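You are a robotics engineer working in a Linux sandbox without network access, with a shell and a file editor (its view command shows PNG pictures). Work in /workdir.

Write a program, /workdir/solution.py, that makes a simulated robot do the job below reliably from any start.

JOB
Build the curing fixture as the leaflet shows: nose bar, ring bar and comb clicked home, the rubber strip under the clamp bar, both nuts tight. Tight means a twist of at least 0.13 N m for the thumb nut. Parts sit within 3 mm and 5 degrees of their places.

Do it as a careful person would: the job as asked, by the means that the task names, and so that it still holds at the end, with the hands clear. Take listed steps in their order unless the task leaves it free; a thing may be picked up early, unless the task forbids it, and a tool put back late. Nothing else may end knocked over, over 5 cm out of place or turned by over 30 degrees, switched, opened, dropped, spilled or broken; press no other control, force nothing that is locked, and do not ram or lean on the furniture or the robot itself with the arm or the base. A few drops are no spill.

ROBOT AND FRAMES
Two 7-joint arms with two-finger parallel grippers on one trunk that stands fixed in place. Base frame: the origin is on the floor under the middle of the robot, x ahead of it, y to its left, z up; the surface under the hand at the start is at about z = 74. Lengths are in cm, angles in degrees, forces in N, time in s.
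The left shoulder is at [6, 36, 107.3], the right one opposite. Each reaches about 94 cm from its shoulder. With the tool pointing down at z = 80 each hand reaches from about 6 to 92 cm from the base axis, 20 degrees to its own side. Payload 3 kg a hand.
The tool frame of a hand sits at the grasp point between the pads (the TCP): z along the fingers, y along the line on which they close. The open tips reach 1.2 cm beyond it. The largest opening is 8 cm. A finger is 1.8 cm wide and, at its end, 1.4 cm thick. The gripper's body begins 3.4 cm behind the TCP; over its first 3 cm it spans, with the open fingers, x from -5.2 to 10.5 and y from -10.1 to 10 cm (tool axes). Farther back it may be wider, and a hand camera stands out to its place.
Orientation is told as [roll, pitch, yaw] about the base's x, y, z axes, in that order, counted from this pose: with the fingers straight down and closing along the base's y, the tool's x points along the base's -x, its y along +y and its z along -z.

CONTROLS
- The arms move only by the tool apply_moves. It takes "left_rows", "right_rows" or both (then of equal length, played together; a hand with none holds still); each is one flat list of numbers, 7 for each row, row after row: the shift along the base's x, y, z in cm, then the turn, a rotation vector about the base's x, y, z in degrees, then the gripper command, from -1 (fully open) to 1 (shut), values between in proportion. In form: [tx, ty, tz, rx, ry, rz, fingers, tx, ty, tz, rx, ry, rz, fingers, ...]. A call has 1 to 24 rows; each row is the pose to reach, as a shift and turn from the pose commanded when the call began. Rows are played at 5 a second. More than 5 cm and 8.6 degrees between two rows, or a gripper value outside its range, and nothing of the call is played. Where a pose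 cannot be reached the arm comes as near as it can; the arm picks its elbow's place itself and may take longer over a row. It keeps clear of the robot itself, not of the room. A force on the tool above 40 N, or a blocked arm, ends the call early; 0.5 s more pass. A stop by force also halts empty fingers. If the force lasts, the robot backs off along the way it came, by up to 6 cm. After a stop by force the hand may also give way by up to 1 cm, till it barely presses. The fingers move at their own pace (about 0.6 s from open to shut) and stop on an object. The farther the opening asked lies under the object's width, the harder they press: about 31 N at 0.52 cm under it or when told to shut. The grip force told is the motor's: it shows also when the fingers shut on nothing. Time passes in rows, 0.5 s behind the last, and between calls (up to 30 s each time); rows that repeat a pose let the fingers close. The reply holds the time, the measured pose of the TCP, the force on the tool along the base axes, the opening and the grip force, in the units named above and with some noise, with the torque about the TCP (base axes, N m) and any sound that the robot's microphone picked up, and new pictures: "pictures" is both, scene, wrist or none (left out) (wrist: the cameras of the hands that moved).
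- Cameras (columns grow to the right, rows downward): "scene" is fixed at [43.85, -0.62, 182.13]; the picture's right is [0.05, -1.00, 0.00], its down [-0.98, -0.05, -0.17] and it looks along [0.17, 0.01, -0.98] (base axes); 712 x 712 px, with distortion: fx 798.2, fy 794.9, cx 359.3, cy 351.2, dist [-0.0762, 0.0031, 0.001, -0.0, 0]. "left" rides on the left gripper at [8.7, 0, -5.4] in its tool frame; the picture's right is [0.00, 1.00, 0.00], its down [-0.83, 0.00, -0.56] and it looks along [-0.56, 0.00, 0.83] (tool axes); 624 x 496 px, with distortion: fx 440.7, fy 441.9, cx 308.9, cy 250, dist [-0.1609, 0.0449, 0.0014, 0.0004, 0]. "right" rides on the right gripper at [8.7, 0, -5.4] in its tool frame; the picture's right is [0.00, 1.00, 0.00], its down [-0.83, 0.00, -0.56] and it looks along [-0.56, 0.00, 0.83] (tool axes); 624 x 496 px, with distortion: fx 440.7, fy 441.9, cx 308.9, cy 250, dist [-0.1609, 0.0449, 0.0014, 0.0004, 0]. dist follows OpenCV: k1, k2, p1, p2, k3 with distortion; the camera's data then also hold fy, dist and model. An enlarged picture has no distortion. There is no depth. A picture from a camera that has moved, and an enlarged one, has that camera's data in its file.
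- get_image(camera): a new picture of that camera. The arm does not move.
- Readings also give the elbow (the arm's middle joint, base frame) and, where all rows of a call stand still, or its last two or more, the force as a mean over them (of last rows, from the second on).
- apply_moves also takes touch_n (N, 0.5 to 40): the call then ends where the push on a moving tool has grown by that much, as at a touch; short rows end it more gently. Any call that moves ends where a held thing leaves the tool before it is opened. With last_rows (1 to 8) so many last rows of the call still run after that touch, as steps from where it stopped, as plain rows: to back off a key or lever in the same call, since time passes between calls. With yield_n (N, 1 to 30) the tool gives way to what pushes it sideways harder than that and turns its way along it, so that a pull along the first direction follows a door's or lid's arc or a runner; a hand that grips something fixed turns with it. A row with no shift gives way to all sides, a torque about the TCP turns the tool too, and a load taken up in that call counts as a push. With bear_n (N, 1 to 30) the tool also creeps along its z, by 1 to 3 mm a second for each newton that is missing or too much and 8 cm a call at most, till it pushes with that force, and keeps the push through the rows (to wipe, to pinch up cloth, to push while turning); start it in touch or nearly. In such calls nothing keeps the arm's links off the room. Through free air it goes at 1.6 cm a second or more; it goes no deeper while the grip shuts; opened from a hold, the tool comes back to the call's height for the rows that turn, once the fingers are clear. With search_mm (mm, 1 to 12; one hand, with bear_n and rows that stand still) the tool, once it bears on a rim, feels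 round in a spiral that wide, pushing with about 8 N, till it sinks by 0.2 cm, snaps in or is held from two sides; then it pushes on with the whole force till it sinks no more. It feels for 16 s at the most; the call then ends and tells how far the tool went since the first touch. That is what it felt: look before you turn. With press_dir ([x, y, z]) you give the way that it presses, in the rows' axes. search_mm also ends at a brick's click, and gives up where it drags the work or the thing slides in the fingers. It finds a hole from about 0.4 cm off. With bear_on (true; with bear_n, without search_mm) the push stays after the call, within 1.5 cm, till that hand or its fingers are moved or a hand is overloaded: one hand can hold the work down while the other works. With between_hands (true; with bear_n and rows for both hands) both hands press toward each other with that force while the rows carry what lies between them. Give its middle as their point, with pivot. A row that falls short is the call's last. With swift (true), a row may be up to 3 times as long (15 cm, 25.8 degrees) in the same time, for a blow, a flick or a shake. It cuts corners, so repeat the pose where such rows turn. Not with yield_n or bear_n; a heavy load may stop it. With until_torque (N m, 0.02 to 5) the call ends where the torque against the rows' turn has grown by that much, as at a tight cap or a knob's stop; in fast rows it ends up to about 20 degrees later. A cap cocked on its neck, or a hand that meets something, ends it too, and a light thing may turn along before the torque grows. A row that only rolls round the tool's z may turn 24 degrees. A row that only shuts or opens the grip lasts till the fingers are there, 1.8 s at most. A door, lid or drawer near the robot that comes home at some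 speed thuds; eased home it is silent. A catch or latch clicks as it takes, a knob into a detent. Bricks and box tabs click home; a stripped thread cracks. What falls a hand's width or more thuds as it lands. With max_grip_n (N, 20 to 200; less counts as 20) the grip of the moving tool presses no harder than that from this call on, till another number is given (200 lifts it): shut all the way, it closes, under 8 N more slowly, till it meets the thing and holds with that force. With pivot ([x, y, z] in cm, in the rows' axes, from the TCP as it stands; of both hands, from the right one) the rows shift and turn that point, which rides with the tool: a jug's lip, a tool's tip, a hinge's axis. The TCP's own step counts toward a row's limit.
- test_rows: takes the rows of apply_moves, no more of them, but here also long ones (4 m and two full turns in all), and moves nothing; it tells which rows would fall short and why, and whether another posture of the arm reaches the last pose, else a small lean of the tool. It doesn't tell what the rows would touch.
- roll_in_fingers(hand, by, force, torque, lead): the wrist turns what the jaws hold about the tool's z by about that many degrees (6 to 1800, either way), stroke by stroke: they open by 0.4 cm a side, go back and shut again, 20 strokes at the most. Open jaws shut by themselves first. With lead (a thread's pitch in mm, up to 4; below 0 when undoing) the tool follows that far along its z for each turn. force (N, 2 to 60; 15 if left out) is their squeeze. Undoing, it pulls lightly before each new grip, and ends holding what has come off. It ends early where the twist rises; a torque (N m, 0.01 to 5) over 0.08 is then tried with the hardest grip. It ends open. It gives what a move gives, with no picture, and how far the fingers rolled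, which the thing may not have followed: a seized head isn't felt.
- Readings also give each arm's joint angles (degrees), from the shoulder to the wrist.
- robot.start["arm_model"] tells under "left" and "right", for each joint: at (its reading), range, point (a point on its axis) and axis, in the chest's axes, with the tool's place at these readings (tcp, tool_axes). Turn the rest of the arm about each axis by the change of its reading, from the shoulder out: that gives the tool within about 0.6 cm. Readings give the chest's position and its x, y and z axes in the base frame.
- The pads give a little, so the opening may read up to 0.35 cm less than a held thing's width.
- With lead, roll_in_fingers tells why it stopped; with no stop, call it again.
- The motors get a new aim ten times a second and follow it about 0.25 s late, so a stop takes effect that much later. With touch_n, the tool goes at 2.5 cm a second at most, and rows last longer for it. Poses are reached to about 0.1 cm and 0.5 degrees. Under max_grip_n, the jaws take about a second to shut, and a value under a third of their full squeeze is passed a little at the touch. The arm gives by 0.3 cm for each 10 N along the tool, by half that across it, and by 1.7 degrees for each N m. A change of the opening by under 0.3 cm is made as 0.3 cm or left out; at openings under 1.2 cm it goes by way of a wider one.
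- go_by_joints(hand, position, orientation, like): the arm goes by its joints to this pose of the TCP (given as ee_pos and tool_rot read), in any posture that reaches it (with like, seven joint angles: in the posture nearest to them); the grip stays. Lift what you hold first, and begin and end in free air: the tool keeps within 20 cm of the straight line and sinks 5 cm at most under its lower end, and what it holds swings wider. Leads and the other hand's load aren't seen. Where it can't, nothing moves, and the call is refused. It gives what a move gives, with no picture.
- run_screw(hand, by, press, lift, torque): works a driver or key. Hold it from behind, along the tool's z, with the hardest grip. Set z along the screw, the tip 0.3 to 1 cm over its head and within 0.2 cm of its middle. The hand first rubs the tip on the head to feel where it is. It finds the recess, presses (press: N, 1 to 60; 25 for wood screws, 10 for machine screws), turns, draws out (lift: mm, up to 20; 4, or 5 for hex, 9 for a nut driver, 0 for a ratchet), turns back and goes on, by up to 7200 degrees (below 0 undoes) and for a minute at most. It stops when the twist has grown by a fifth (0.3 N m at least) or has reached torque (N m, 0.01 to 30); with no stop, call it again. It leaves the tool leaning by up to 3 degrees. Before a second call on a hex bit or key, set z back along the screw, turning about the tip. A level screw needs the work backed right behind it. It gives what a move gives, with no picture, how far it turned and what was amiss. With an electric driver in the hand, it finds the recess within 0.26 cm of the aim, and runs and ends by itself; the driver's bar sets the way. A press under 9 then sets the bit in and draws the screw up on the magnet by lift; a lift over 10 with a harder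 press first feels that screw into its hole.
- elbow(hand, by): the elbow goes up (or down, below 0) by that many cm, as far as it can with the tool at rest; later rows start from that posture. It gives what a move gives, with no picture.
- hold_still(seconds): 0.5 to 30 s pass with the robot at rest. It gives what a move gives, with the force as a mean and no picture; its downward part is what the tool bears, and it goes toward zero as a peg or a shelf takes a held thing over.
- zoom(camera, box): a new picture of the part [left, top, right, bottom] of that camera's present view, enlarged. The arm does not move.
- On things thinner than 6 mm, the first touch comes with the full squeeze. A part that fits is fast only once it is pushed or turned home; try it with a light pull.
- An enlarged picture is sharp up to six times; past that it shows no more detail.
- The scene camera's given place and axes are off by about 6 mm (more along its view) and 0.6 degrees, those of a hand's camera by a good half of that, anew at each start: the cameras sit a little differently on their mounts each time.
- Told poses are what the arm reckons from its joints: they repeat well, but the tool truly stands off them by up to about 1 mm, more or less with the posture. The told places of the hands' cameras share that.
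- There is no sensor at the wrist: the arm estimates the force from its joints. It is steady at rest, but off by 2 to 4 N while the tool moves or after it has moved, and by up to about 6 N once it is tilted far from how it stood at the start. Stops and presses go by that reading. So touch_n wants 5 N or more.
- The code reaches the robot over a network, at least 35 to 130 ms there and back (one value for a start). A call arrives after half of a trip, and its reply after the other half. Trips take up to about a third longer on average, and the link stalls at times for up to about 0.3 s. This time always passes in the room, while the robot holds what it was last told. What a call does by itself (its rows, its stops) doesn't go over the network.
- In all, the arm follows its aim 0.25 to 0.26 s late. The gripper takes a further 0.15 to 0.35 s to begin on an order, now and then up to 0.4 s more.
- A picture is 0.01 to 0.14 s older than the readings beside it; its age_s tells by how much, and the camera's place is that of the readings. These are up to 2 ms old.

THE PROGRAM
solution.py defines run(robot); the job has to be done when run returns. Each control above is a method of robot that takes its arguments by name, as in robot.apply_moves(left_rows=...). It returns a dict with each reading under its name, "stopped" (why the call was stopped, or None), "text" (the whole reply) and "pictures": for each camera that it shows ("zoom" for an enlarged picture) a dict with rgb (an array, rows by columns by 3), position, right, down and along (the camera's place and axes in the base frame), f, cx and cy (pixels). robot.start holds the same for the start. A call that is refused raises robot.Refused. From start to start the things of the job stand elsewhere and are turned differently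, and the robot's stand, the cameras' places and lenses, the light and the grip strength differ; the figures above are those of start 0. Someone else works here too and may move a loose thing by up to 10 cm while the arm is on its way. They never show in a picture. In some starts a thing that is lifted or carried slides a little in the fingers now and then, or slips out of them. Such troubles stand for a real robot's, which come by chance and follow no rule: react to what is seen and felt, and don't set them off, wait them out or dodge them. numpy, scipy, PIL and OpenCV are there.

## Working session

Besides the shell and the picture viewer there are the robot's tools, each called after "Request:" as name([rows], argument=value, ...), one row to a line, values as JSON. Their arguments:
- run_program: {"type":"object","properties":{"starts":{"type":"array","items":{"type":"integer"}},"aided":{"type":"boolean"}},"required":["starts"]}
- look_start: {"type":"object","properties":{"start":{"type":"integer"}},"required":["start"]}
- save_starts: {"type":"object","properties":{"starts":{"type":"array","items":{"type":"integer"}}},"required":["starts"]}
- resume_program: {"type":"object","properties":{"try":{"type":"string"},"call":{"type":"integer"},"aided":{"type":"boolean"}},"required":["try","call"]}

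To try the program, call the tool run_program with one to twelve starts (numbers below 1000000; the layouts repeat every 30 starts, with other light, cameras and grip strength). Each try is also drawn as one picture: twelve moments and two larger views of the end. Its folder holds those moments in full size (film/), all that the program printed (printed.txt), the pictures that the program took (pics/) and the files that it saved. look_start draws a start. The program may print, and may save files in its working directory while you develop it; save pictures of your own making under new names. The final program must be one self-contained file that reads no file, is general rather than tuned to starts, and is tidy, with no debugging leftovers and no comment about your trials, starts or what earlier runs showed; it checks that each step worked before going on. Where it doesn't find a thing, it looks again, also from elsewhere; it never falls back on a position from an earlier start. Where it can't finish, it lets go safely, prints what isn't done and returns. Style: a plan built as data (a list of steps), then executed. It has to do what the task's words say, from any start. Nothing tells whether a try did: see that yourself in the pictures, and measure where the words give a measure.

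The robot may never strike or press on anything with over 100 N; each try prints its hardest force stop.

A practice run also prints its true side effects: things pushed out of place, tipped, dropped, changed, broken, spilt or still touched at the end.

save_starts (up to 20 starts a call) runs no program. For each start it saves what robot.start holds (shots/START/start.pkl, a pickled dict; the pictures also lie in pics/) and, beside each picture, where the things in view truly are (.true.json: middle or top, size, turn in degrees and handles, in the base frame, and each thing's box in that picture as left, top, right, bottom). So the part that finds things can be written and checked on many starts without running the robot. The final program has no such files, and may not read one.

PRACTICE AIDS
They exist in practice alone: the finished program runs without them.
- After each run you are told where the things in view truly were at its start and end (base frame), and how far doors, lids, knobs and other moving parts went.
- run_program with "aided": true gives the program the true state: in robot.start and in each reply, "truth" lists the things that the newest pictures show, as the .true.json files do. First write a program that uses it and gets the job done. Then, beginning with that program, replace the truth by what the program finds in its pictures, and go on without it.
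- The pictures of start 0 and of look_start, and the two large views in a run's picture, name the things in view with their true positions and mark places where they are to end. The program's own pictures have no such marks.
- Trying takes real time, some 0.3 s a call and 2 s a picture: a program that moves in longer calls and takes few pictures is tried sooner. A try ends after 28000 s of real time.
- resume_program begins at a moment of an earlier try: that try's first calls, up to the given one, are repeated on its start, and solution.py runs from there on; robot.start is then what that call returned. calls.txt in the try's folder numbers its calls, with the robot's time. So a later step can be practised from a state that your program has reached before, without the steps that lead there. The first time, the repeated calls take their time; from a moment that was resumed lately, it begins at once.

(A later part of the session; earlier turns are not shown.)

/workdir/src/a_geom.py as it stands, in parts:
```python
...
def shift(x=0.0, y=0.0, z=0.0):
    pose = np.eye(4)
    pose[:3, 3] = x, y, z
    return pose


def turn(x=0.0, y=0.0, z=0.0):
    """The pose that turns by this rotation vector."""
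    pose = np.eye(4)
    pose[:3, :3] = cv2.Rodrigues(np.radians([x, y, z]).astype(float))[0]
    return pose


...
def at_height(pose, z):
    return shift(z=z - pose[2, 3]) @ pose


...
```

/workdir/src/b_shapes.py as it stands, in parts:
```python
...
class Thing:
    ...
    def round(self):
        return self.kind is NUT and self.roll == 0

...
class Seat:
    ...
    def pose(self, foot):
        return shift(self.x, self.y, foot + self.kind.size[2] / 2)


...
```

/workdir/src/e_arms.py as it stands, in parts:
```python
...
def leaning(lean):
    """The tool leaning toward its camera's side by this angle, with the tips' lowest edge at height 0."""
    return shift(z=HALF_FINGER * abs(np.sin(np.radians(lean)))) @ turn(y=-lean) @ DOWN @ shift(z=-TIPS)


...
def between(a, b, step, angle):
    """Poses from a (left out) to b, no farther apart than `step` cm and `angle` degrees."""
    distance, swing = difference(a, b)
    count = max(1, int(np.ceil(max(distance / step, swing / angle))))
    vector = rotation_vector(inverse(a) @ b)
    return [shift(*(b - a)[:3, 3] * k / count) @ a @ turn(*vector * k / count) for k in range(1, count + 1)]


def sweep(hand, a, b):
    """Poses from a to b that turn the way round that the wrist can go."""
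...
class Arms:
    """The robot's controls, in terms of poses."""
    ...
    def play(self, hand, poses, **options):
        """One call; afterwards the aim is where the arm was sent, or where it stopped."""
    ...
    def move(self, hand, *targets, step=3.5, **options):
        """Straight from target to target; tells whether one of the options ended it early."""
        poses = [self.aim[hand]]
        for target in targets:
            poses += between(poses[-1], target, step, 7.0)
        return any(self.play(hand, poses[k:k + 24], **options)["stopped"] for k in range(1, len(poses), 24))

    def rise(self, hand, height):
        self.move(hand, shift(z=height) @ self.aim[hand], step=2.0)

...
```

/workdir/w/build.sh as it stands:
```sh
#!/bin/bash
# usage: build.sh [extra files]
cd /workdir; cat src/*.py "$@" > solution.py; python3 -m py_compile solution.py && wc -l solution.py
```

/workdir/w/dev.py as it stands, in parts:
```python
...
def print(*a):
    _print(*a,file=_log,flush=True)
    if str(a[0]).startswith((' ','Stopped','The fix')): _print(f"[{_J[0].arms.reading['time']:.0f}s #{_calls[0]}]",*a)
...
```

Request:
resume_program(try="022_start11", call=304)

```text
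start 11: the program ran to its end; ended at 480 s after 3 calls; force stops 0; side effects: none; picture: runs/024_start11/film.png
truly, at the start (base frame, cm): fixture plate middle [49.2, -18.4, 76.6], turned -99.0 degrees; rubber strip middle [61.7, 4.6, 74.4], turned -3.0 degrees; clamp bar middle [63.4, -9.2, 74.4], turned 62.0 degrees; slotted nose bar middle [68.7, -36.3, 74.4], turned -124.0 degrees; brass ring bar middle [54.6, 10.9, 74.4], turned 137.0 degrees; cord comb middle [50.4, -44.0, 74.5], turned 53.0 degrees; thumb nut middle [62.8, -19.8, 74.7], turned -175.0 degrees; thumb nut middle [73.8, -20.7, 74.7], turned 62.0 degrees; blue connector middle [64.0, 28.0, 77.2], turned -90.0 degrees; beige connector middle [64.0, 31.2, 77.2], turned -90.0 degrees; blue connector middle [64.0, 34.4, 77.2], turned -90.0 degrees; teal connector middle [64.0, 37.6, 77.2], turned -90.0 degrees; connector rack middle [64.0, 36.0, 74.8], turned -90.0 degrees; beige connector middle [64.0, 40.8, 77.2], turned -90.0 degrees; teal connector middle [64.0, 44.0, 77.2], turned -90.0 degrees; holder knob middle [73.5, 40.0, 75.4], turned -90.0 degrees
truly, at the end (base frame, cm): fixture plate middle [44.6, -0.9, 76.6], turned 178.0 degrees; rubber strip middle [44.7, 3.8, 77.1], turned -2.0 degrees; clamp bar middle [44.7, 3.8, 77.9], turned 178.0 degrees; slotted nose bar middle [44.4, -5.7, 77.2], turned 178.0 degrees; brass ring bar middle [44.5, -2.5, 77.2], turned 178.0 degrees; cord comb middle [44.6, 0.5, 77.7], turned 178.0 degrees; thumb nut middle [62.8, -19.8, 74.7], turned -175.0 degrees; thumb nut middle [48.9, 3.6, 79.4], turned -96.0 degrees; teal connector middle [64.0, 37.6, 77.2], turned -90.0 degrees; blue connector middle [64.0, 34.4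, 77.2], turned -90.0 degrees; beige connector middle [64.0, 40.8, 77.2], turned -90.0 degrees; beige connector middle [64.0, 31.2, 77.2], turned -90.0 degrees; teal connector middle [64.0, 44.0, 77.2], turned -90.0 degrees; blue connector middle [64.0, 28.0, 77.2], turned -90.0 degrees; connector rack middle [64.0, 36.0, 74.8], turned -90.0 degrees; holder knob middle [73.5, 40.0, 75.4], turned -90.0 degrees
430.5 {'ee_pos': [48.99, 3.66, 80.55], 'tool_rot': [0.3, 0.2, 46.2], 'width': 2.74, 'joint angles': [71.6, 35.1, -28.3, 117.5, 29.3, 34.6, -23.2], 'elbow': [17.3, -14.37, 129.0]} None None
437.2 {'ee_pos': [48.96, 3.68, 80.54], 'tool_rot': [0.0, 0.2, -14.0], 'width': 2.83, 'joint angles': [71.1, 34.8, -27.6, 117.7, 28.5, 34.1, 37.6], 'elbow': [17.41, -14.52, 129.12]} 60.0 None
451.6 {'ee_pos': [48.91, 3.68, 80.52], 'tool_rot': [-0.5, -0.2, -73.9], 'width': 2.81, 'joint angles': [75.1, 36.3, -31.8, 117.2, 32.3, 35.9, 95.1], 'elbow': [16.47, -13.6, 128.6]} 120.0 None
479.7 {'ee_pos': [48.96, 3.55, 80.56], 'tool_rot': [-0.6, 0.2, -74.0], 'width': 2.92, 'joint angles': [62.7, 32.6, -19.4, 118.3, 20.3, 32.7, 102.7], 'elbow': [19.3, -16.31, 129.7]} 360.0 None
time: 479.7
left_ee_pos: [57.99, 37.0, 103.9]
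left_tool_rot: [-0.1, -0.1, -0.1]
left_force: [-1.1, 0.8, 0.3]
left_mean force: [-1.31, 0.33, 0.05]
left_wrist_torque: [-0.07, -0.08, -0.25]
left_width: 7.96
left_grasp_force: 0.2
left_joint angles: [-2.3, -2.7, 1.1, 126.8, 0.2, 55.8, -1.4]
left_elbow: [12.8, 36.1, 139.3]
right_ee_pos: [48.96, 3.55, 80.56]
right_tool_rot: [-0.6, 0.2, -74.0]
right_force: [-0.6, 0.5, 1.6]
right_mean force: [-0.59, 0.73, 1.63]
right_wrist_torque: [0.2, -0.14, -0.08]
right_width: 2.92
right_grasp_force: 0.0
right_joint angles: [62.7, 32.6, -19.4, 118.3, 20.3, 32.7, 102
```

```bash
cd /workdir; cat > solution.py <<'EOF'
def show(r,h='right'): print(r['time'],{k[len(h)+1:]:r[k] for k in r if k.startswith(h+'_') and k[len(h)+1:] in ('ee_pos','tool_rot','joint angles','elbow')},r.get('stopped'))
def run(robot):
    show(robot.start)
    show(robot.apply_moves(right_rows=[0,0,2,0,0,0,.3,0,0,4,0,0,0,.3,0,0,6,0,0,0,.3]))
    for by in (20,20):
        try:
            r=robot.elbow(hand='right',by=by); show(r); print([l for l in r['text'].split('\n') if ':' not in l[:25] or 'elbow' in l])
        except robot.Refused as e: print('refused',e)
    try: show(robot.elbow(hand='left',by=20),'left')
    except robot.Refused as e: print('refused',e)
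EOF
cat w/only_survey.py; cat w/maps.py
```

```text
PLAN=PLAN[:1]
from lib import *
ims=[];names=[]
for r in sys.argv[1:]:
    for d in sorted(glob.glob(f'/workdir/runs/{r}*')):
        fs=sorted(glob.glob(d+'/state*.pkl'))
        if not fs: continue
        b,_=load_bench(fs[0]); J=Handler.__new__(Handler); J.bench=b
        t=time.time(); site,way=J.choose_site(); t1=time.time()-t
        out=[]
        for th in b.things():
            h,tool=J.choose_grip(th)
            if h is None: out.append(th.kind.name+':NONE')
            else:
                g=inverse(th.pose)@tool; lean=np.degrees(np.arcsin(-tool[2,0])); al=carry(g,(0,0,TIPS))[0]
                if abs(lean)>1 or abs(al)>.1: out.append(f'{th.kind.name}:{h[0]} lean{lean:.0f} al{al:.1f}')
        print(d.split('/')[-1],'site',site[:2,3],[p.kind.name for p in way],out,f'{t1:.2f}s {time.time()-t:.1f}s')
        ims.append(draw_bench(b,[site])); names.append(d.split('_')[-1])
mont(ims,'/workdir/w/a.png',min(len(ims),5),names,size=660 if len(ims)<3 else 396)
```

Request:
resume_program(try="022_start11", call=304)

```text
start 11: the program ran to its end; ended at 435 s after 4 calls; force stops 0; side effects: none; picture: runs/025_start11/film.png
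truly, at the start (base frame, cm): fixture plate middle [49.2, -18.4, 76.6], turned -99.0 degrees; rubber strip middle [61.7, 4.6, 74.4], turned -3.0 degrees; clamp bar middle [63.4, -9.2, 74.4], turned 62.0 degrees; slotted nose bar middle [68.7, -36.3, 74.4], turned -124.0 degrees; brass ring bar middle [54.6, 10.9, 74.4], turned 137.0 degrees; cord comb middle [50.4, -44.0, 74.5], turned 53.0 degrees; thumb nut middle [62.8, -19.8, 74.7], turned -175.0 degrees; thumb nut middle [73.8, -20.7, 74.7], turned 62.0 degrees; blue connector middle [64.0, 28.0, 77.2], turned -90.0 degrees; beige connector middle [64.0, 31.2, 77.2], turned -90.0 degrees; blue connector middle [64.0, 34.4, 77.2], turned -90.0 degrees; teal connector middle [64.0, 37.6, 77.2], turned -90.0 degrees; connector rack middle [64.0, 36.0, 74.8], turned -90.0 degrees; beige connector middle [64.0, 40.8, 77.2], turned -90.0 degrees; teal connector middle [64.0, 44.0, 77.2], turned -90.0 degrees; holder knob middle [73.5, 40.0, 75.4], turned -90.0 degrees
truly, at the end (base frame, cm): fixture plate middle [44.6, -1.0, 76.6], turned 178.0 degrees; rubber strip middle [44.7, 3.8, 77.1], turned -2.0 degrees; clamp bar middle [44.8, 3.8, 77.9], turned 178.0 degrees; slotted nose bar middle [44.4, -5.8, 77.2], turned 178.0 degrees; brass ring bar middle [44.5, -2.6, 77.2], turned 178.0 degrees; cord comb middle [44.7, 0.4, 77.7], turned 178.0 degrees; thumb nut middle [62.8, -19.8, 74.7], turned -175.0 degrees; thumb nut middle [49.0, 3.6, 79.5], turned 62.0 degrees; teal connector middle [64.0, 37.6, 77.2], turned -90.0 degrees; blue connector middle [64.0, 34.4, 77.2], turned -90.0 degrees; beige connector middle [64.0, 40.8, 77.2], turned -90.0 degrees; beige connector middle [64.0, 31.2, 77.2], turned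 -90.0 degrees; teal connector middle [64.0, 44.0, 77.2], turned -90.0 degrees; blue connector middle [64.0, 28.0, 77.2], turned -90.0 degrees; connector rack middle [64.0, 36.0, 74.8], turned -90.0 degrees; holder knob middle [73.5, 40.0, 75.4], turned -90.0 degrees
430.5 {'ee_pos': [48.99, 3.66, 80.55], 'tool_rot': [0.3, 0.2, 46.2], 'joint angles': [71.6, 35.1, -28.3, 117.5, 29.3, 34.6, -23.2], 'elbow': [17.3, -14.37, 129.0]} None
431.7 {'ee_pos': [48.98, 3.67, 86.6], 'tool_rot': [0.0, 0.4, 46.2], 'joint angles': [74.8, 27.7, -32.5, 118.7, 22.9, 40.1, -18.8], 'elbow': [15.8, -17.1, 132.0]} None
432.7 {'ee_pos': [49.0, 3.67, 86.59], 'tool_rot': [0.0, 0.4, 46.1], 'joint angles': [67.6, 25.9, -25.1, 119.0, 17.1, 38.9, -15.0], 'elbow': [17.11, -18.39, 132.5]} None
['left_elbow: [12.8, 36.1, 139.3]', 'right_elbow: [17.11, -18.39, 132.5]', 'right hand out of reach, approached as far as the arm can: row 1']
434.0 {'ee_pos': [48.93, 3.66, 86.54], 'tool_rot': [0.0, 0.4, 46.2], 'joint angles': [45.4, 23.4, -2.6, 119.6, 1.6, 37.5, -4.5], 'elbow': [20.41, -22.02, 133.0]} None
['left_elbow: [12.8, 36.1, 139.3]', 'right_elbow: [20.41, -22.02, 133.0]', 'right hand out of reach, approached as far as the arm can: row 1']
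434.9 {'ee_pos': [57.99, 37.0, 103.9], 'tool_rot': [-0.1, -0.1, -0.1], 'joint angles': [-2.3, -2.7, 1.1, 126.8, 0.2, 55.8, -1.4], 'elbow': [12.8, 36.1, 139.3]} None
```

```bash
cd /workdir; cat > /tmp/drag.py <<'EOF'

def run(robot):
    arms=Arms(robot); h='left'
    arms.asked[h]=0; arms.asked['right']=8
    def drag(x,y,top,dx,dy,F,yaw):
        t=shift(x,y,top)@turn(z=yaw)@leaning(0)
        arms.move(h,at_height(arms.aim[h],86))
        arms.move(h,*sweep(h,arms.aim[h],at_height(t,86)))
        arms.move(h,shift(z=1)@t); arms.move(h,shift(z=.1)@t,step=.3)
        arms.play(h,[arms.aim[h]]*5,bear_n=F); a=arms.pose(h)
        r=arms.play(h,between(arms.aim[h],shift(dx,dy)@arms.aim[h],.5,5),bear_n=F)
        print(a[:3,3].round(2),arms.pose(h)[:3,3].round(2),r['left_force'],r['stopped'])
        arms.rise(h,4)
    drag(43.87,7.84,74.8,-3,5,10,-28)
    drag(63.3,16.3,74.8,0,6,8,-45)
    drag(59.3,-10.7,75.4,5,0,8,-80)
    drag(51.3,2.95,78.57,0,5,15,-80)
EOF
w/build.sh /tmp/drag.py
```

```text
1587 solution.py
```

Request:
resume_program(try="022_start3", call=208)

```text
start 3: the program ran to its end; ended at 341 s after 28 calls; force stops 1, the hardest at 40 N; side effects: none; picture: runs/026_start3/film.png
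truly, at the start (base frame, cm): fixture plate middle [65.6, -0.8, 76.6], turned 103.0 degrees; rubber strip middle [43.9, 7.8, 74.4], turned 62.0 degrees; clamp bar middle [63.3, 16.4, 74.4], turned 81.0 degrees; slotted nose bar middle [55.1, -29.3, 74.4], turned -75.0 degrees; brass ring bar middle [50.6, -2.3, 74.4], turned 13.0 degrees; cord comb middle [41.9, -10.0, 74.5], turned 134.0 degrees; thumb nut middle [56.0, -15.6, 74.7], turned 85.0 degrees; thumb nut middle [59.5, -10.4, 74.7], turned 15.0 degrees; leaflet middle [89.1, -9.5, 87.3], turned -101.0 degrees; blue connector middle [64.0, 38.0, 77.2], turned -90.0 degrees; beige connector middle [64.0, 41.2, 77.2], turned -90.0 degrees; blue connector middle [64.0, 44.4, 77.2], turned -90.0 degrees; teal connector middle [64.0, 47.6, 77.2], turned -90.0 degrees; connector rack middle [64.0, 46.0, 74.8], turned -90.0 degrees
truly, at the end (base frame, cm): fixture plate middle [51.3, 1.5, 76.6], turned 180.0 degrees; rubber strip middle [43.7, 8.1, 74.4], turned 62.0 degrees; clamp bar middle [63.6, 20.1, 74.4], turned 80.0 degrees; cord comb middle [51.3, 2.9, 77.7], turned 180.0 degrees; thumb nut middle [56.0, -15.6, 74.7], turned 85.0 degrees; thumb nut middle [60.1, -10.5, 74.7], turned 14.0 degrees; blue connector middle [64.0, 38.0, 77.2], turned -90.0 degrees; beige connector middle [64.0, 41.2, 77.2], turned -90.0 degrees; blue connector middle [64.0, 44.4, 77.2], turned -90.0 degrees; connector rack middle [64.0, 46.0, 74.8], turned -90.0 degrees; leaflet middle [89.1, -9.5, 87.3], turned -101.0 degrees; teal connector middle [64.0, 47.6, 77.2], turned -90.0 degrees
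[43.83  7.82 76.03] [40.94 12.6  75.26] [3.9, -5.9, 10.2] None
[63.32 16.26 76.05] [63.34 22.19 76.05] [-1.1, -3.1, 6.8] None
[ 59.37 -10.75  76.64] [ 60.81 -10.83  76.65] [0.5, -0.2, 1.7] stopped in row 5 (left hand): the force on the tool passed its limit at 40 N (the readings are from after the stop); the commanded pose is now the measured one
[51.26  2.94 79.8 ] [51.26  7.92 77.99] [0.2, -3.7, 5.4] None
```

```bash
cd /workdir; w/build.sh w/dev.py w/only_survey.py
```

```text
1645 solution.py
```

Request:
run_program(starts=[1,2,4,5,6,9,10,12,13,14,15,16])

```text
start 1: the program ran to its end; ended at 28 s after 25 calls; force stops 0; side effects: none; picture: runs/027_start1/film.png
truly, at the start (base frame, cm): fixture plate middle [50.5, -3.4, 76.6], turned -170.0 degrees; rubber strip middle [55.1, 11.7, 74.4], turned -110.0 degrees; clamp bar middle [62.2, 30.1, 74.4], turned -60.0 degrees; slotted nose bar middle [40.4, -17.4, 74.4], turned 145.0 degrees; brass ring bar middle [66.8, 21.8, 74.4], turned -177.0 degrees; cord comb middle [57.5, -23.4, 74.5], turned -135.0 degrees; thumb nut middle [64.2, 4.0, 74.7], turned -137.0 degrees; thumb nut middle [62.4, -0.4, 74.7], turned 53.0 degrees; blue connector middle [59.0, 43.0, 77.2], turned -90.0 degrees; beige connector middle [59.0, 46.2, 77.2], turned -90.0 degrees; blue connector middle [59.0, 49.4, 77.2], turned -90.0 degrees; teal connector middle [59.0, 52.6, 77.2], turned -90.0 degrees; connector rack middle [59.0, 51.0, 74.8], turned -90.0 degrees; beige connector middle [59.0, 55.8, 77.2], turned -90.0 degrees; holder knob middle [68.5, 55.0, 75.4], turned -90.0 degrees; leaflet middle [85.1, -1.2, 87.3], turned -84.0 degrees
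truly, at the end (base frame, cm): fixture plate middle [50.5, -3.4, 76.6], turned -170.0 degrees; rubber strip middle [55.1, 11.7, 74.4], turned -110.0 degrees; clamp bar middle [62.2, 30.1, 74.4], turned -60.0 degrees; slotted nose bar middle [40.4, -17.4, 74.4], turned 145.0 degrees; brass ring bar middle [66.8, 21.8, 74.4], turned -177.0 degrees; cord comb middle [57.5, -23.4, 74.5], turned -135.0 degrees; thumb nut middle [64.2, 4.0, 74.7], turned -137.0 degrees; thumb nut middle [62.4, -0.4, 74.7], turned 53.0 degrees; leaflet middle [85.1, -1.2, 87.3], turned -84.0 degrees; connector rack middle [59.0, 51.0, 74.8], turned -90.0 degrees
[28s #25] The fixture is built.

start 2: the program ran to its end; ended at 48 s after 37 calls; force stops 0; side effects: none; picture: runs/027_start2/film.png
truly, at the start (base frame, cm): fixture plate middle [51.1, 32.0, 76.6], turned 67.0 degrees; rubber strip middle [62.8, 19.1, 74.4], turned 14.0 degrees; clamp bar middle [50.9, 3.7, 74.4], turned 57.0 degrees; slotted nose bar middle [71.4, -21.5, 74.4], turned -165.0 degrees; brass ring bar middle [49.8, 13.8, 74.4], turned -157.0 degrees; cord comb middle [60.0, -6.9, 74.5], turned -55.0 degrees; thumb nut middle [61.8, 29.9, 74.7], turned 119.0 degrees; thumb nut middle [67.7, 7.6, 74.7], turned -28.0 degrees; leaflet middle [82.9, 10.8, 87.3], turned -89.0 degrees; blue connector middle [59.0, 48.0, 77.2], turned -90.0 degrees; beige connector middle [59.0, 51.2, 77.2], turned -90.0 degrees; blue connector middle [59.0, 54.4, 77.2], turned -90.0 degrees; teal connector middle [59.0, 57.6, 77.2], turned -90.0 degrees; connector rack middle [59.0, 56.0, 74.8], turned -90.0 degrees; beige connector middle [59.0, 60.8, 77.2], turned -90.0 degrees; teal connector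 middle [59.0, 64.0, 77.2], turned -90.0 degrees
truly, at the end (base frame, cm): fixture plate middle [51.1, 32.0, 76.6], turned 67.0 degrees; rubber strip middle [62.8, 19.1, 74.4], turned 14.0 degrees; clamp bar middle [50.9, 3.7, 74.4], turned 57.0 degrees; slotted nose bar middle [71.4, -21.5, 74.4], turned -165.0 degrees; brass ring bar middle [49.8, 13.8, 74.4], turned -157.0 degrees; cord comb middle [60.0, -6.9, 74.5], turned -55.0 degrees; thumb nut middle [61.8, 29.9, 74.7], turned 119.0 degrees; thumb nut middle [67.7, 7.6, 74.7], turned -28.0 degrees; blue connector middle [59.0, 48.0, 77.2], turned -90.0 degrees; beige connector middle [59.0, 51.2, 77.2], turned -90.0 degrees; blue connector middle [59.0, 54.4, 77.2], turned -90.0 degrees; teal connector middle [59.0, 57.6, 77.2], turned -90.0 degrees; connector rack middle [59.0, 56.0, 74.8], turned -90.0 degrees; beige connector middle [59.0, 60.8, 77.2], turned -90.0 degrees; teal connector middle [59.0, 64.0, 77.2], turned -90.0 degrees
[48s #37] The fixture is built.

start 4: the program ran to its end; ended at 29 s after 26 calls; force stops 0; side effects: none; picture: runs/027_start4/film.png
truly, at the start (base frame, cm): fixture plate middle [56.5, 3.5, 76.6], turned -145.0 degrees; rubber strip middle [74.8, 0.3, 74.4], turned -13.0 degrees; clamp bar middle [65.0, -9.4, 74.4], turned -19.0 degrees; slotted nose bar middle [55.3, -17.3, 74.4], turned -106.0 degrees; brass ring bar middle [77.6, -19.7, 74.4], turned -42.0 degrees; cord comb middle [61.6, -32.6, 74.5], turned 13.0 degrees; thumb nut middle [62.8, -17.3, 74.7], turned -87.0 degrees; thumb nut middle [66.9, -21.3, 74.7], turned 100.0 degrees; blue connector middle [69.0, 33.0, 77.2], turned -90.0 degrees; beige connector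 middle [69.0, 36.2, 77.2], turned -90.0 degrees; blue connector middle [69.0, 39.4, 77.2], turned -90.0 degrees
truly, at the end (base frame, cm): fixture plate middle [56.5, 3.5, 76.6], turned -145.0 degrees; rubber strip middle [74.8, 0.3, 74.4], turned -13.0 degrees; clamp bar middle [65.0, -9.4, 74.4], turned -19.0 degrees; slotted nose bar middle [55.3, -17.3, 74.4], turned -106.0 degrees; brass ring bar middle [77.6, -19.7, 74.4], turned -42.0 degrees; cord comb middle [61.6, -32.6, 74.5], turned 13.0 degrees; thumb nut middle [62.8, -17.3, 74.7], turned -87.0 degrees; thumb nut middle [66.9, -21.3, 74.7], turned 100.0 degrees; beige connector middle [69.0, 36.2, 77.2], turned -90.0 degrees; blue connector middle [69.0, 39.4, 77.2], turned -90.0 degrees; blue connector middle [69.0, 33.0, 77.2], turned -90.0 degrees; connector rack middle [69.0, 41.0, 74.8], turned -90.0 degrees; holder knob middle [78.5, 45.0, 75.4], turned -90.0 degrees; leaflet middle [93.3, -13.1, 87.3], turned -92.0 degrees
[28s #26] The fixture is built.

start 5: the program ran to its end; ended at 28 s after 27 calls; force stops 0; side effects: none; picture: runs/027_start5/film.png
truly, at the start (base frame, cm): fixture plate middle [62.2, -34.1, 76.6], turned 157.0 degrees; rubber strip middle [75.0, -18.3, 74.4], turned 110.0 degrees; clamp bar middle [57.3, -16.8, 74.4], turned 111.0 degrees; slotted nose bar middle [82.9, -25.5, 74.4], turned 103.0 degrees; brass ring bar middle [75.2, 6.6, 74.4], turned 20.0 degrees; cord comb middle [78.4, -6.0, 74.5], turned 80.0 degrees; thumb nut middle [70.4, -6.1, 74.7], turned 40.0 degrees; thumb nut middle [77.7, -32.7, 74.7], turned 134.0 degrees; blue connector middle [74.0, 28.0, 77.2], turned -90.0 degrees; beige connector middle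 [74.0, 31.2, 77.2], turned -90.0 degrees; blue connector middle [74.0, 34.4, 77.2], turned -90.0 degrees
truly, at the end (base frame, cm): fixture plate middle [62.2, -34.1, 76.6], turned 157.0 degrees; rubber strip middle [75.0, -18.3, 74.4], turned 110.0 degrees; clamp bar middle [57.3, -16.8, 74.4], turned 111.0 degrees; slotted nose bar middle [82.9, -25.5, 74.4], turned 103.0 degrees; brass ring bar middle [75.2, 6.6, 74.4], turned 20.0 degrees; cord comb middle [78.4, -6.0, 74.5], turned 80.0 degrees; thumb nut middle [70.4, -6.1, 74.7], turned 40.0 degrees; thumb nut middle [77.7, -32.7, 74.7], turned 134.0 degrees; teal connector middle [74.0, 37.6, 77.2], turned -90.0 degrees; blue connector middle [74.0, 34.4, 77.2], turned -90.0 degrees; beige connector middle [74.0, 40.8, 77.2], turned -90.0 degrees; beige connector middle [74.0, 31.2, 77.2], turned -90.0 degrees; blue connector middle [74.0, 28.0, 77.2], turned -90.0 degrees; connector rack middle [74.0, 36.0, 74.8], turned -90.0 degrees; holder knob middle [83.5, 40.0, 75.4], turned -90.0 degrees; leaflet middle [99.0, -12.3, 87.3], turned -89.0 degrees
[28s #27] The fixture is built.

start 6: the program ran to its end; ended at 27 s after 25 calls; force stops 0; side effects: none; picture: runs/027_start6/film.png
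truly, at the start (base frame, cm): fixture plate middle [63.2, -1.1, 76.6], turned -136.0 degrees; rubber strip middle [45.4, 21.6, 74.4], turned 71.0 degrees; clamp bar middle [60.3, 13.4, 74.4], turned -6.0 degrees; slotted nose bar middle [64.4, -17.4, 74.4], turned 27.0 degrees; brass ring bar middle [40.2, 1.3, 74.4], turned -139.0 degrees; cord comb middle [48.9, 3.7, 74.5], turned -97.0 degrees; thumb nut middle [48.2, -23.5, 74.7], turned 88.0 degrees; thumb nut middle [49.5, -17.7, 74.7], turned 87.0 degrees; blue connector middle [59.0, 38.0, 77.2], turned -90.0 degrees; beige connector middle [59.0, 41.2, 77.2], turned -90.0 degrees; blue connector middle [59.0, 44.4, 77.2], turned -90.0 degrees; teal connector middle [59.0, 47.6, 77.2], turned -90.0 degrees; connector rack middle [59.0, 46.0, 74.8], turned -90.0 degrees; beige connector middle [59.0, 50.8, 77.2], turned -90.0 degrees; holder knob middle [68.5, 50.0, 75.4], turned -90.0 degrees; leaflet middle [86.9, -0.9, 87.3], turned -86.0 degrees
truly, at the end (base frame, cm): fixture plate middle [63.2, -1.1, 76.6], turned -136.0 degrees; rubber strip middle [45.4, 21.6, 74.4], turned 71.0 degrees; clamp bar middle [60.3, 13.4, 74.4], turned -6.0 degrees; slotted nose bar middle [64.4, -17.4, 74.4], turned 27.0 degrees; brass ring bar middle [40.2, 1.3, 74.4], turned -139.0 degrees; cord comb middle [48.9, 3.7, 74.5], turned -97.0 degrees; thumb nut middle [48.2, -23.5, 74.7], turned 88.0 degrees; thumb nut middle [49.5, -17.7, 74.7], turned 87.0 degrees; blue connector middle [59.0, 38.0, 77.2], turned -90.0 degrees; beige connector middle [59.0, 41.2, 77.2], turned -90.0 degrees; blue connector middle [59.0, 44.4, 77.2], turned -90.0 degrees; connector rack middle [59.0, 46.0, 74.8], turned -90.0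 degrees; leaflet middle [86.9, -0.9, 87.3], turned -86.0 degrees
[27s #25] The fixture is built.

start 9: the program ran to its end; ended at 26 s after 24 calls; force stops 0; side effects: none; picture: runs/027_start9/film.png
truly, at the start (base frame, cm): fixture plate middle [73.7, 0.9, 76.6], turned -111.0 degrees; rubber strip middle [71.7, 18.7, 74.4], turned 136.0 degrees; clamp bar middle [66.7, -13.7, 74.4], turned -14.0 degrees; slotted nose bar middle [54.7, 3.6, 74.4], turned -72.0 degrees; brass ring bar middle [61.6, 3.7, 74.4], turned -86.0 degrees; cord comb middle [76.5, -24.9, 74.5], turned -171.0 degrees; thumb nut middle [88.5, -23.0, 74.7], turned 20.0 degrees; thumb nut middle [64.3, -18.4, 74.7], turned 87.0 degrees
truly, at the end (base frame, cm): fixture plate middle [73.7, 0.9, 76.6], turned -111.0 degrees; rubber strip middle [71.7, 18.7, 74.4], turned 136.0 degrees; clamp bar middle [66.7, -13.7, 74.4], turned -14.0 degrees; slotted nose bar middle [54.7, 3.6, 74.4], turned -72.0 degrees; brass ring bar middle [61.6, 3.7, 74.4], turned -86.0 degrees; cord comb middle [76.5, -24.9, 74.5], turned -171.0 degrees; thumb nut middle [88.5, -23.0, 74.7], turned 20.0 degrees; thumb nut middle [64.3, -18.4, 74.7], turned 87.0 degrees; blue connector middle [74.0, 43.0, 77.2], turned -90.0 degrees; beige connector middle [74.0, 46.2, 77.2], turned -90.0 degrees; blue connector middle [74.0, 49.4, 77.2], turned -90.0 degrees; teal connector middle [74.0, 52.6, 77.2], turned -90.0 degrees; connector rack middle [74.0, 51.0, 74.8], turned -90.0 degrees
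[26s #24] The fixture is built.

start 10: the program ran to its end; ended at 31 s after 25 calls; force stops 0; side effects: none; picture: runs/027_start10/film.png
truly, at the start (base frame, cm): fixture plate middle [69.0, -2.3, 76.6], turned 92.0 degrees; rubber strip middle [66.4, 22.5, 74.4], turned -166.0 degrees; clamp bar middle [58.7, -6.0, 74.4], turned 105.0 degrees; slotted nose bar middle [65.0, -23.0, 74.4], turned -65.0 degrees; brass ring bar middle [70.2, 12.1, 74.4], turned 47.0 degrees; cord comb middle [47.6, 0.8, 74.5], turned 19.0 degrees; thumb nut middle [57.7, -21.6, 74.7], turned -52.0 degrees; thumb nut middle [77.4, 9.2, 74.7], turned 81.0 degrees; blue connector middle [69.0, 38.0, 77.2], turned -90.0 degrees; beige connector middle [69.0, 41.2, 77.2], turned -90.0 degrees; blue connector middle [69.0, 44.4, 77.2], turned -90.0 degrees; teal connector middle [69.0, 47.6, 77.2], turned -90.0 degrees; connector rack middle [69.0, 46.0, 74.8], turned -90.0 degrees; beige connector middle [69.0, 50.8, 77.2], turned -90.0 degrees; teal connector middle [69.0, 54.0, 77.2], turned -90.0 degrees; holder knob middle [78.5, 50.0, 75.4], turned -90.0 degrees
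truly, at the end (base frame, cm): fixture plate middle [69.0, -2.3, 76.6], turned 92.0 degrees; rubber strip middle [66.4, 22.5, 74.4], turned -166.0 degrees; clamp bar middle [58.7, -6.0, 74.4], turned 105.0 degrees; slotted nose bar middle [65.0, -23.0, 74.4], turned -65.0 degrees; brass ring bar middle [70.2, 12.1, 74.4], turned 47.0 degrees; cord comb middle [47.6, 0.8, 74.5], turned 19.0 degrees; thumb nut middle [57.7, -21.6, 74.7], turned -52.0 degrees; thumb nut middle [77.4, 9.2, 74.7], turned 81.0 degrees; blue connector middle [69.0, 38.0, 77.2], turned -90.0 degrees; beige connector middle [69.0, 41.2, 77.2], turned -90.0 degrees; blue connector middle [69.0, 44.4, 77.2], turned -90.0 degrees; connector rack middle [69.0, 46.0, 74.8], turned -90.0 degrees; holder knob middle [78.5, 50.0, 75.4], turned -90.0 degrees; leaflet middle [93.1, 0.1, 87.3], turned -92.0 degrees
[31s #25] The fixture is built.

start 12: the program ran to its end; ended at 30 s after 27 calls; force stops 0; side effects: none; picture: runs/027_start12/film.png
truly, at the start (base frame, cm): fixture plate middle [56.6, -9.9, 76.6], turned -107.0 degrees; rubber strip middle [56.5, 6.4, 74.4], turned 159.0 degrees; clamp bar middle [71.0, 9.6, 74.4], turned 80.0 degrees; slotted nose bar middle [71.8, -22.7, 74.4], turned -16.0 degrees; brass ring bar middle [58.7, -1.0, 74.4], turned -179.0 degrees; cord comb middle [70.6, -10.9, 74.5], turned -96.0 degrees; thumb nut middle [65.7, -33.9, 74.7], turned -25.0 degrees; thumb nut middle [77.0, -30.0, 74.7], turned -95.0 degrees; blue connector middle [69.0, 28.0, 77.2], turned -90.0 degrees; beige connector middle [69.0, 31.2, 77.2], turned -90.0 degrees; blue connector middle [69.0, 34.4, 77.2], turned -90.0 degrees; teal connector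 middle [69.0, 37.6, 77.2], turned -90.0 degrees; connector rack middle [69.0, 36.0, 74.8], turned -90.0 degrees; beige connector middle [69.0, 40.8, 77.2], turned -90.0 degrees; leaflet middle [96.1, -16.8, 87.3], turned -102.0 degrees; teal connector middle [69.0, 44.0, 77.2], turned -90.0 degrees
truly, at the end (base frame, cm): fixture plate middle [56.6, -9.9, 76.6], turned -107.0 degrees; rubber strip middle [56.5, 6.4, 74.4], turned 159.0 degrees; clamp bar middle [71.0, 9.6, 74.4], turned 80.0 degrees; slotted nose bar middle [71.8, -22.7, 74.4], turned -16.0 degrees; brass ring bar middle [58.7, -1.0, 74.4], turned -179.0 degrees; cord comb middle [70.6, -10.9, 74.5], turned -96.0 degrees; thumb nut middle [65.7, -33.9, 74.7], turned -25.0 degrees; thumb nut middle [77.0, -30.0, 74.7], turned -95.0 degrees; teal connector middle [69.0, 37.6, 77.2], turned -90.0 degrees; blue connector middle [69.0, 34.4, 77.2], turned -90.0 degrees; beige connector middle [69.0, 40.8, 77.2], turned -90.0 degrees; beige connector middle [69.0, 31.2, 77.2], turned -90.0 degrees; teal connector middle [69.0, 44.0, 77.2], turned -90.0 degrees; blue connector middle [69.0, 28.0, 77.2], turned -90.0 degrees; connector rack middle [69.0, 36.0, 74.8], turned -90.0 degrees; holder knob middle [78.5, 40.0, 75.4], turned -90.0 degrees
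[30s #27] The fixture is built.

start 13: the program ran to its end; ended at 34 s after 29 calls; force stops 0; side effects: none; picture: runs/027_start13/film.png
truly, at the start (base frame, cm): fixture plate middle [67.3, -7.2, 76.6], turned 125.0 degrees; rubber strip middle [58.1, 10.2, 74.4], turned 138.0 degrees; clamp bar middle [40.5, -0.2, 74.4], turned 12.0 degrees; slotted nose bar middle [55.9, -39.5, 74.4], turned 96.0 degrees; brass ring bar middle [52.2, -7.1, 74.4], turned 127.0 degrees; cord comb middle [50.0, -34.0, 74.5], turned 100.0 degrees; thumb nut middle [59.0, -20.8, 74.7], turned -51.0 degrees; thumb nut middle [64.6, -18.5, 74.7], turned -11.0 degrees; blue connector middle [64.0, 28.0, 77.2], turned -90.0 degrees; beige connector middle [64.0, 31.2, 77.2], turned -90.0 degrees; blue connector middle [64.0, 34.4, 77.2], turned -90.0 degrees; teal connector middle [64.0, 37.6, 77.2], turned -90.0 degrees; connector rack middle [64.0, 36.0, 74.8], turned -90.0 degrees; beige connector middle [64.0, 40.8, 77.2], turned -90.0 degrees; holder knob middle [73.5, 40.0, 75.4], turned -90.0 degrees; teal connector middle [64.0, 44.0, 77.2], turned -90.0 degrees
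truly, at the end (base frame, cm): fixture plate middle [67.3, -7.2, 76.6], turned 125.0 degrees; rubber strip middle [58.1, 10.2, 74.4], turned 138.0 degrees; clamp bar middle [40.5, -0.2, 74.4], turned 12.0 degrees; slotted nose bar middle [55.9, -39.5, 74.4], turned 96.0 degrees; brass ring bar middle [52.2, -7.1, 74.4], turned 127.0 degrees; cord comb middle [50.0, -34.0, 74.5], turned 100.0 degrees; thumb nut middle [59.0, -20.8, 74.7], turned -51.0 degrees; thumb nut middle [64.6, -18.5, 74.7], turned -11.0 degrees; teal connector middle [64.0, 37.6, 77.2], turned -90.0 degrees; blue connector middle [64.0, 34.4, 77.2], turned -90.0 degrees; beige connector middle [64.0, 40.8, 77.2], turned -90.0 degrees; beige connector middle [64.0, 31.2, 77.2], turned -90.0 degrees; teal connector middle [64.0, 44.0, 77.2], turned -90.0 degrees; blue connector middle [64.0, 28.0, 77.2], turned -90.0 degrees; connector rack middle [64.0, 36.0, 74.8], turned -90.0 degrees; holder knob middle [73.5, 40.0, 75.4], turned -90.0 degrees
[33s #29] The fixture is built.

start 14: the program ran to its end; ended at 28 s after 25 calls; force stops 0; side effects: none; picture: runs/027_start14/film.png
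truly, at the start (base frame, cm): fixture plate middle [69.8, -4.0, 76.6], turned -70.0 degrees; rubber strip middle [61.8, 22.8, 74.4], turned 7.0 degrees; clamp bar middle [76.1, 16.1, 74.4], turned -82.0 degrees; slotted nose bar middle [48.0, -24.5, 74.4], turned -104.0 degrees; brass ring bar middle [58.1, 13.3, 74.4], turned -124.0 degrees; cord comb middle [51.3, -2.4, 74.5], turned 16.0 degrees; thumb nut middle [59.0, -30.7, 74.7], turned -59.0 degrees; thumb nut middle [70.7, -18.4, 74.7], turned -166.0 degrees; blue connector middle [69.0, 38.0, 77.2], turned -90.0 degrees; beige connector middle [69.0, 41.2, 77.2], turned -90.0 degrees; blue connector middle [69.0, 44.4, 77.2], turned -90.0 degrees; teal connector middle [69.0, 47.6, 77.2], turned -90.0 degrees; connector rack middle [69.0, 46.0, 74.8], turned -90.0 degrees; beige connector middle [69.0, 50.8, 77.2], turned -90.0 degrees; teal connector middle [69.0, 54.0, 77.2], turned -90.0 degrees; holder knob middle [78.5, 50.0, 75.4], turned -90.0 degrees
truly, at the end (base frame, cm): fixture plate middle [69.8, -4.0, 76.6], turned -70.0 degrees; rubber strip middle [61.8, 22.8, 74.4], turned 7.0 degrees; clamp bar middle [76.1, 16.1, 74.4], turned -82.0 degrees; slotted nose bar middle [48.0, -24.5, 74.4], turned -104.0 degrees; brass ring bar middle [58.1, 13.3, 74.4], turned -124.0 degrees; cord comb middle [51.3, -2.4, 74.5], turned 16.0 degrees; thumb nut middle [59.0, -30.7, 74.7], turned -59.0 degrees; thumb nut middle [70.7, -18.4, 74.7], turned -166.0 degrees; blue connector middle [69.0, 38.0, 77.2], turned -90.0 degrees; beige connector middle [69.0, 41.2, 77.2], turned -90.0 degrees; connector rack middle [69.0, 46.0, 74.8], turned -90.0 degrees; leaflet middle [94.3, 1.0, 87.3], turned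 -86.0 degrees
[28s #25] The fixture is built.

start 15: the program ran to its end; ended at 28 s after 25 calls; force stops 0; side effects: none; picture: runs/027_start15/film.png
truly, at the start (base frame, cm): fixture plate middle [70.7, -20.7, 76.6], turned -2.0 degrees; rubber strip middle [56.1, 0.5, 74.4], turned 10.0 degrees; clamp bar middle [77.0, 12.8, 74.4], turned 131.0 degrees; slotted nose bar middle [77.8, -33.8, 74.4], turned 74.0 degrees; brass ring bar middle [76.0, -2.6, 74.4], turned -127.0 degrees; cord comb middle [67.0, -32.4, 74.5], turned -40.0 degrees; thumb nut middle [73.4, -11.4, 74.7], turned -162.0 degrees; thumb nut middle [51.5, -30.1, 74.7], turned -165.0 degrees; blue connector middle [69.0, 28.0, 77.2], turned -90.0 degrees; beige connector middle [69.0, 31.2, 77.2], turned -90.0 degrees; blue connector middle [69.0, 34.4, 77.2], turned -90.0 degrees; teal connector middle [69.0, 37.6, 77.2], turned -90.0 degrees; connector rack middle [69.0, 36.0, 74.8], turned -90.0 degrees; beige connector middle [69.0, 40.8, 77.2], turned -90.0 degrees
truly, at the end (base frame, cm): fixture plate middle [70.7, -20.7, 76.6], turned -2.0 degrees; rubber strip middle [56.1, 0.5, 74.4], turned 10.0 degrees; clamp bar middle [77.0, 12.8, 74.4], turned 131.0 degrees; slotted nose bar middle [77.8, -33.8, 74.4], turned 74.0 degrees; brass ring bar middle [76.0, -2.6, 74.4], turned -127.0 degrees; cord comb middle [67.0, -32.4, 74.5], turned -40.0 degrees; thumb nut middle [73.4, -11.4, 74.7], turned -162.0 degrees; thumb nut middle [51.5, -30.1, 74.7], turned -165.0 degrees; teal connector middle [69.0, 37.6, 77.2], turned -90.0 degrees; blue connector middle [69.0, 34.4, 77.2], turned -90.0 degrees; beige connector middle [69.0, 40.8, 77.2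], turned -90.0 degrees; beige connector middle [69.0, 31.2, 77.2], turned -90.0 degrees; blue connector middle [69.0, 28.0, 77.2], turned -90.0 degrees; connector rack middle [69.0, 36.0, 74.8], turned -90.0 degrees; holder knob middle [78.5, 40.0, 75.4], turned -90.0 degrees; leaflet middle [97.0, -13.7, 87.3], turned -95.0 degrees
[28s #25] The fixture is built.

start 16: the program ran to its end; ended at 29 s after 25 calls; force stops 0; side effects: none; picture: runs/027_start16/film.png
truly, at the start (base frame, cm): fixture plate middle [62.3, -7.5, 76.6], turned 153.0 degrees; rubber strip middle [54.4, 20.9, 74.4], turned 58.0 degrees; clamp bar middle [65.5, 19.9, 74.4], turned -111.0 degrees; slotted nose bar middle [40.3, -18.4, 74.4], turned 30.0 degrees; brass ring bar middle [64.0, 7.2, 74.4], turned -9.0 degrees; cord comb middle [52.1, -25.8, 74.5], turned -30.0 degrees; thumb nut middle [68.0, -31.4, 74.7], turned 163.0 degrees; thumb nut middle [56.6, -19.8, 74.7], turned -83.0 degrees; blue connector middle [59.0, 38.0, 77.2], turned -90.0 degrees; beige connector middle [59.0, 41.2, 77.2], turned -90.0 degrees; blue connector middle [59.0, 44.4, 77.2], turned -90.0 degrees; teal connector middle [59.0, 47.6, 77.2], turned -90.0 degrees; connector rack middle [59.0, 46.0, 74.8], turned -90.0 degrees; beige connector middle [59.0, 50.8, 77.2], turned -90.0 degrees
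truly, at the end (base frame, cm): fixture plate middle [62.3, -7.5, 76.6], turned 153.0 degrees; rubber strip middle [54.4, 20.9, 74.4], turned 58.0 degrees; clamp bar middle [65.5, 19.9, 74.4], turned -111.0 degrees; slotted nose bar middle [40.3, -18.4, 74.4], turned 30.0 degrees; brass ring bar middle [64.0, 7.2, 74.4], turned -9.0 degrees; cord comb middle [52.1, -25.8, 74.5], turned -30.0 degrees; thumb nut middle [68.0, -31.4, 74.7], turned 163.0 degrees; thumb nut middle [56.6, -19.8, 74.7], turned -83.0 degrees; blue connector middle [59.0, 38.0, 77.2], turned -90.0 degrees; beige connector middle [59.0, 41.2, 77.2], turned -90.0 degrees; blue connector middle [59.0, 44.4, 77.2], turned -90.0 degrees; teal connector middle [59.0, 47.6, 77.2], turned -90.0 degrees; connector rack middle [59.0, 46.0, 74.8], turned -90.0 degrees; holder knob middle [68.5, 50.0, 75.4], turned -90.0 degrees; leaflet middle [85.2, 2.6, 87.3], turned -92.0 degrees
[28s #25] The fixture is built.
```

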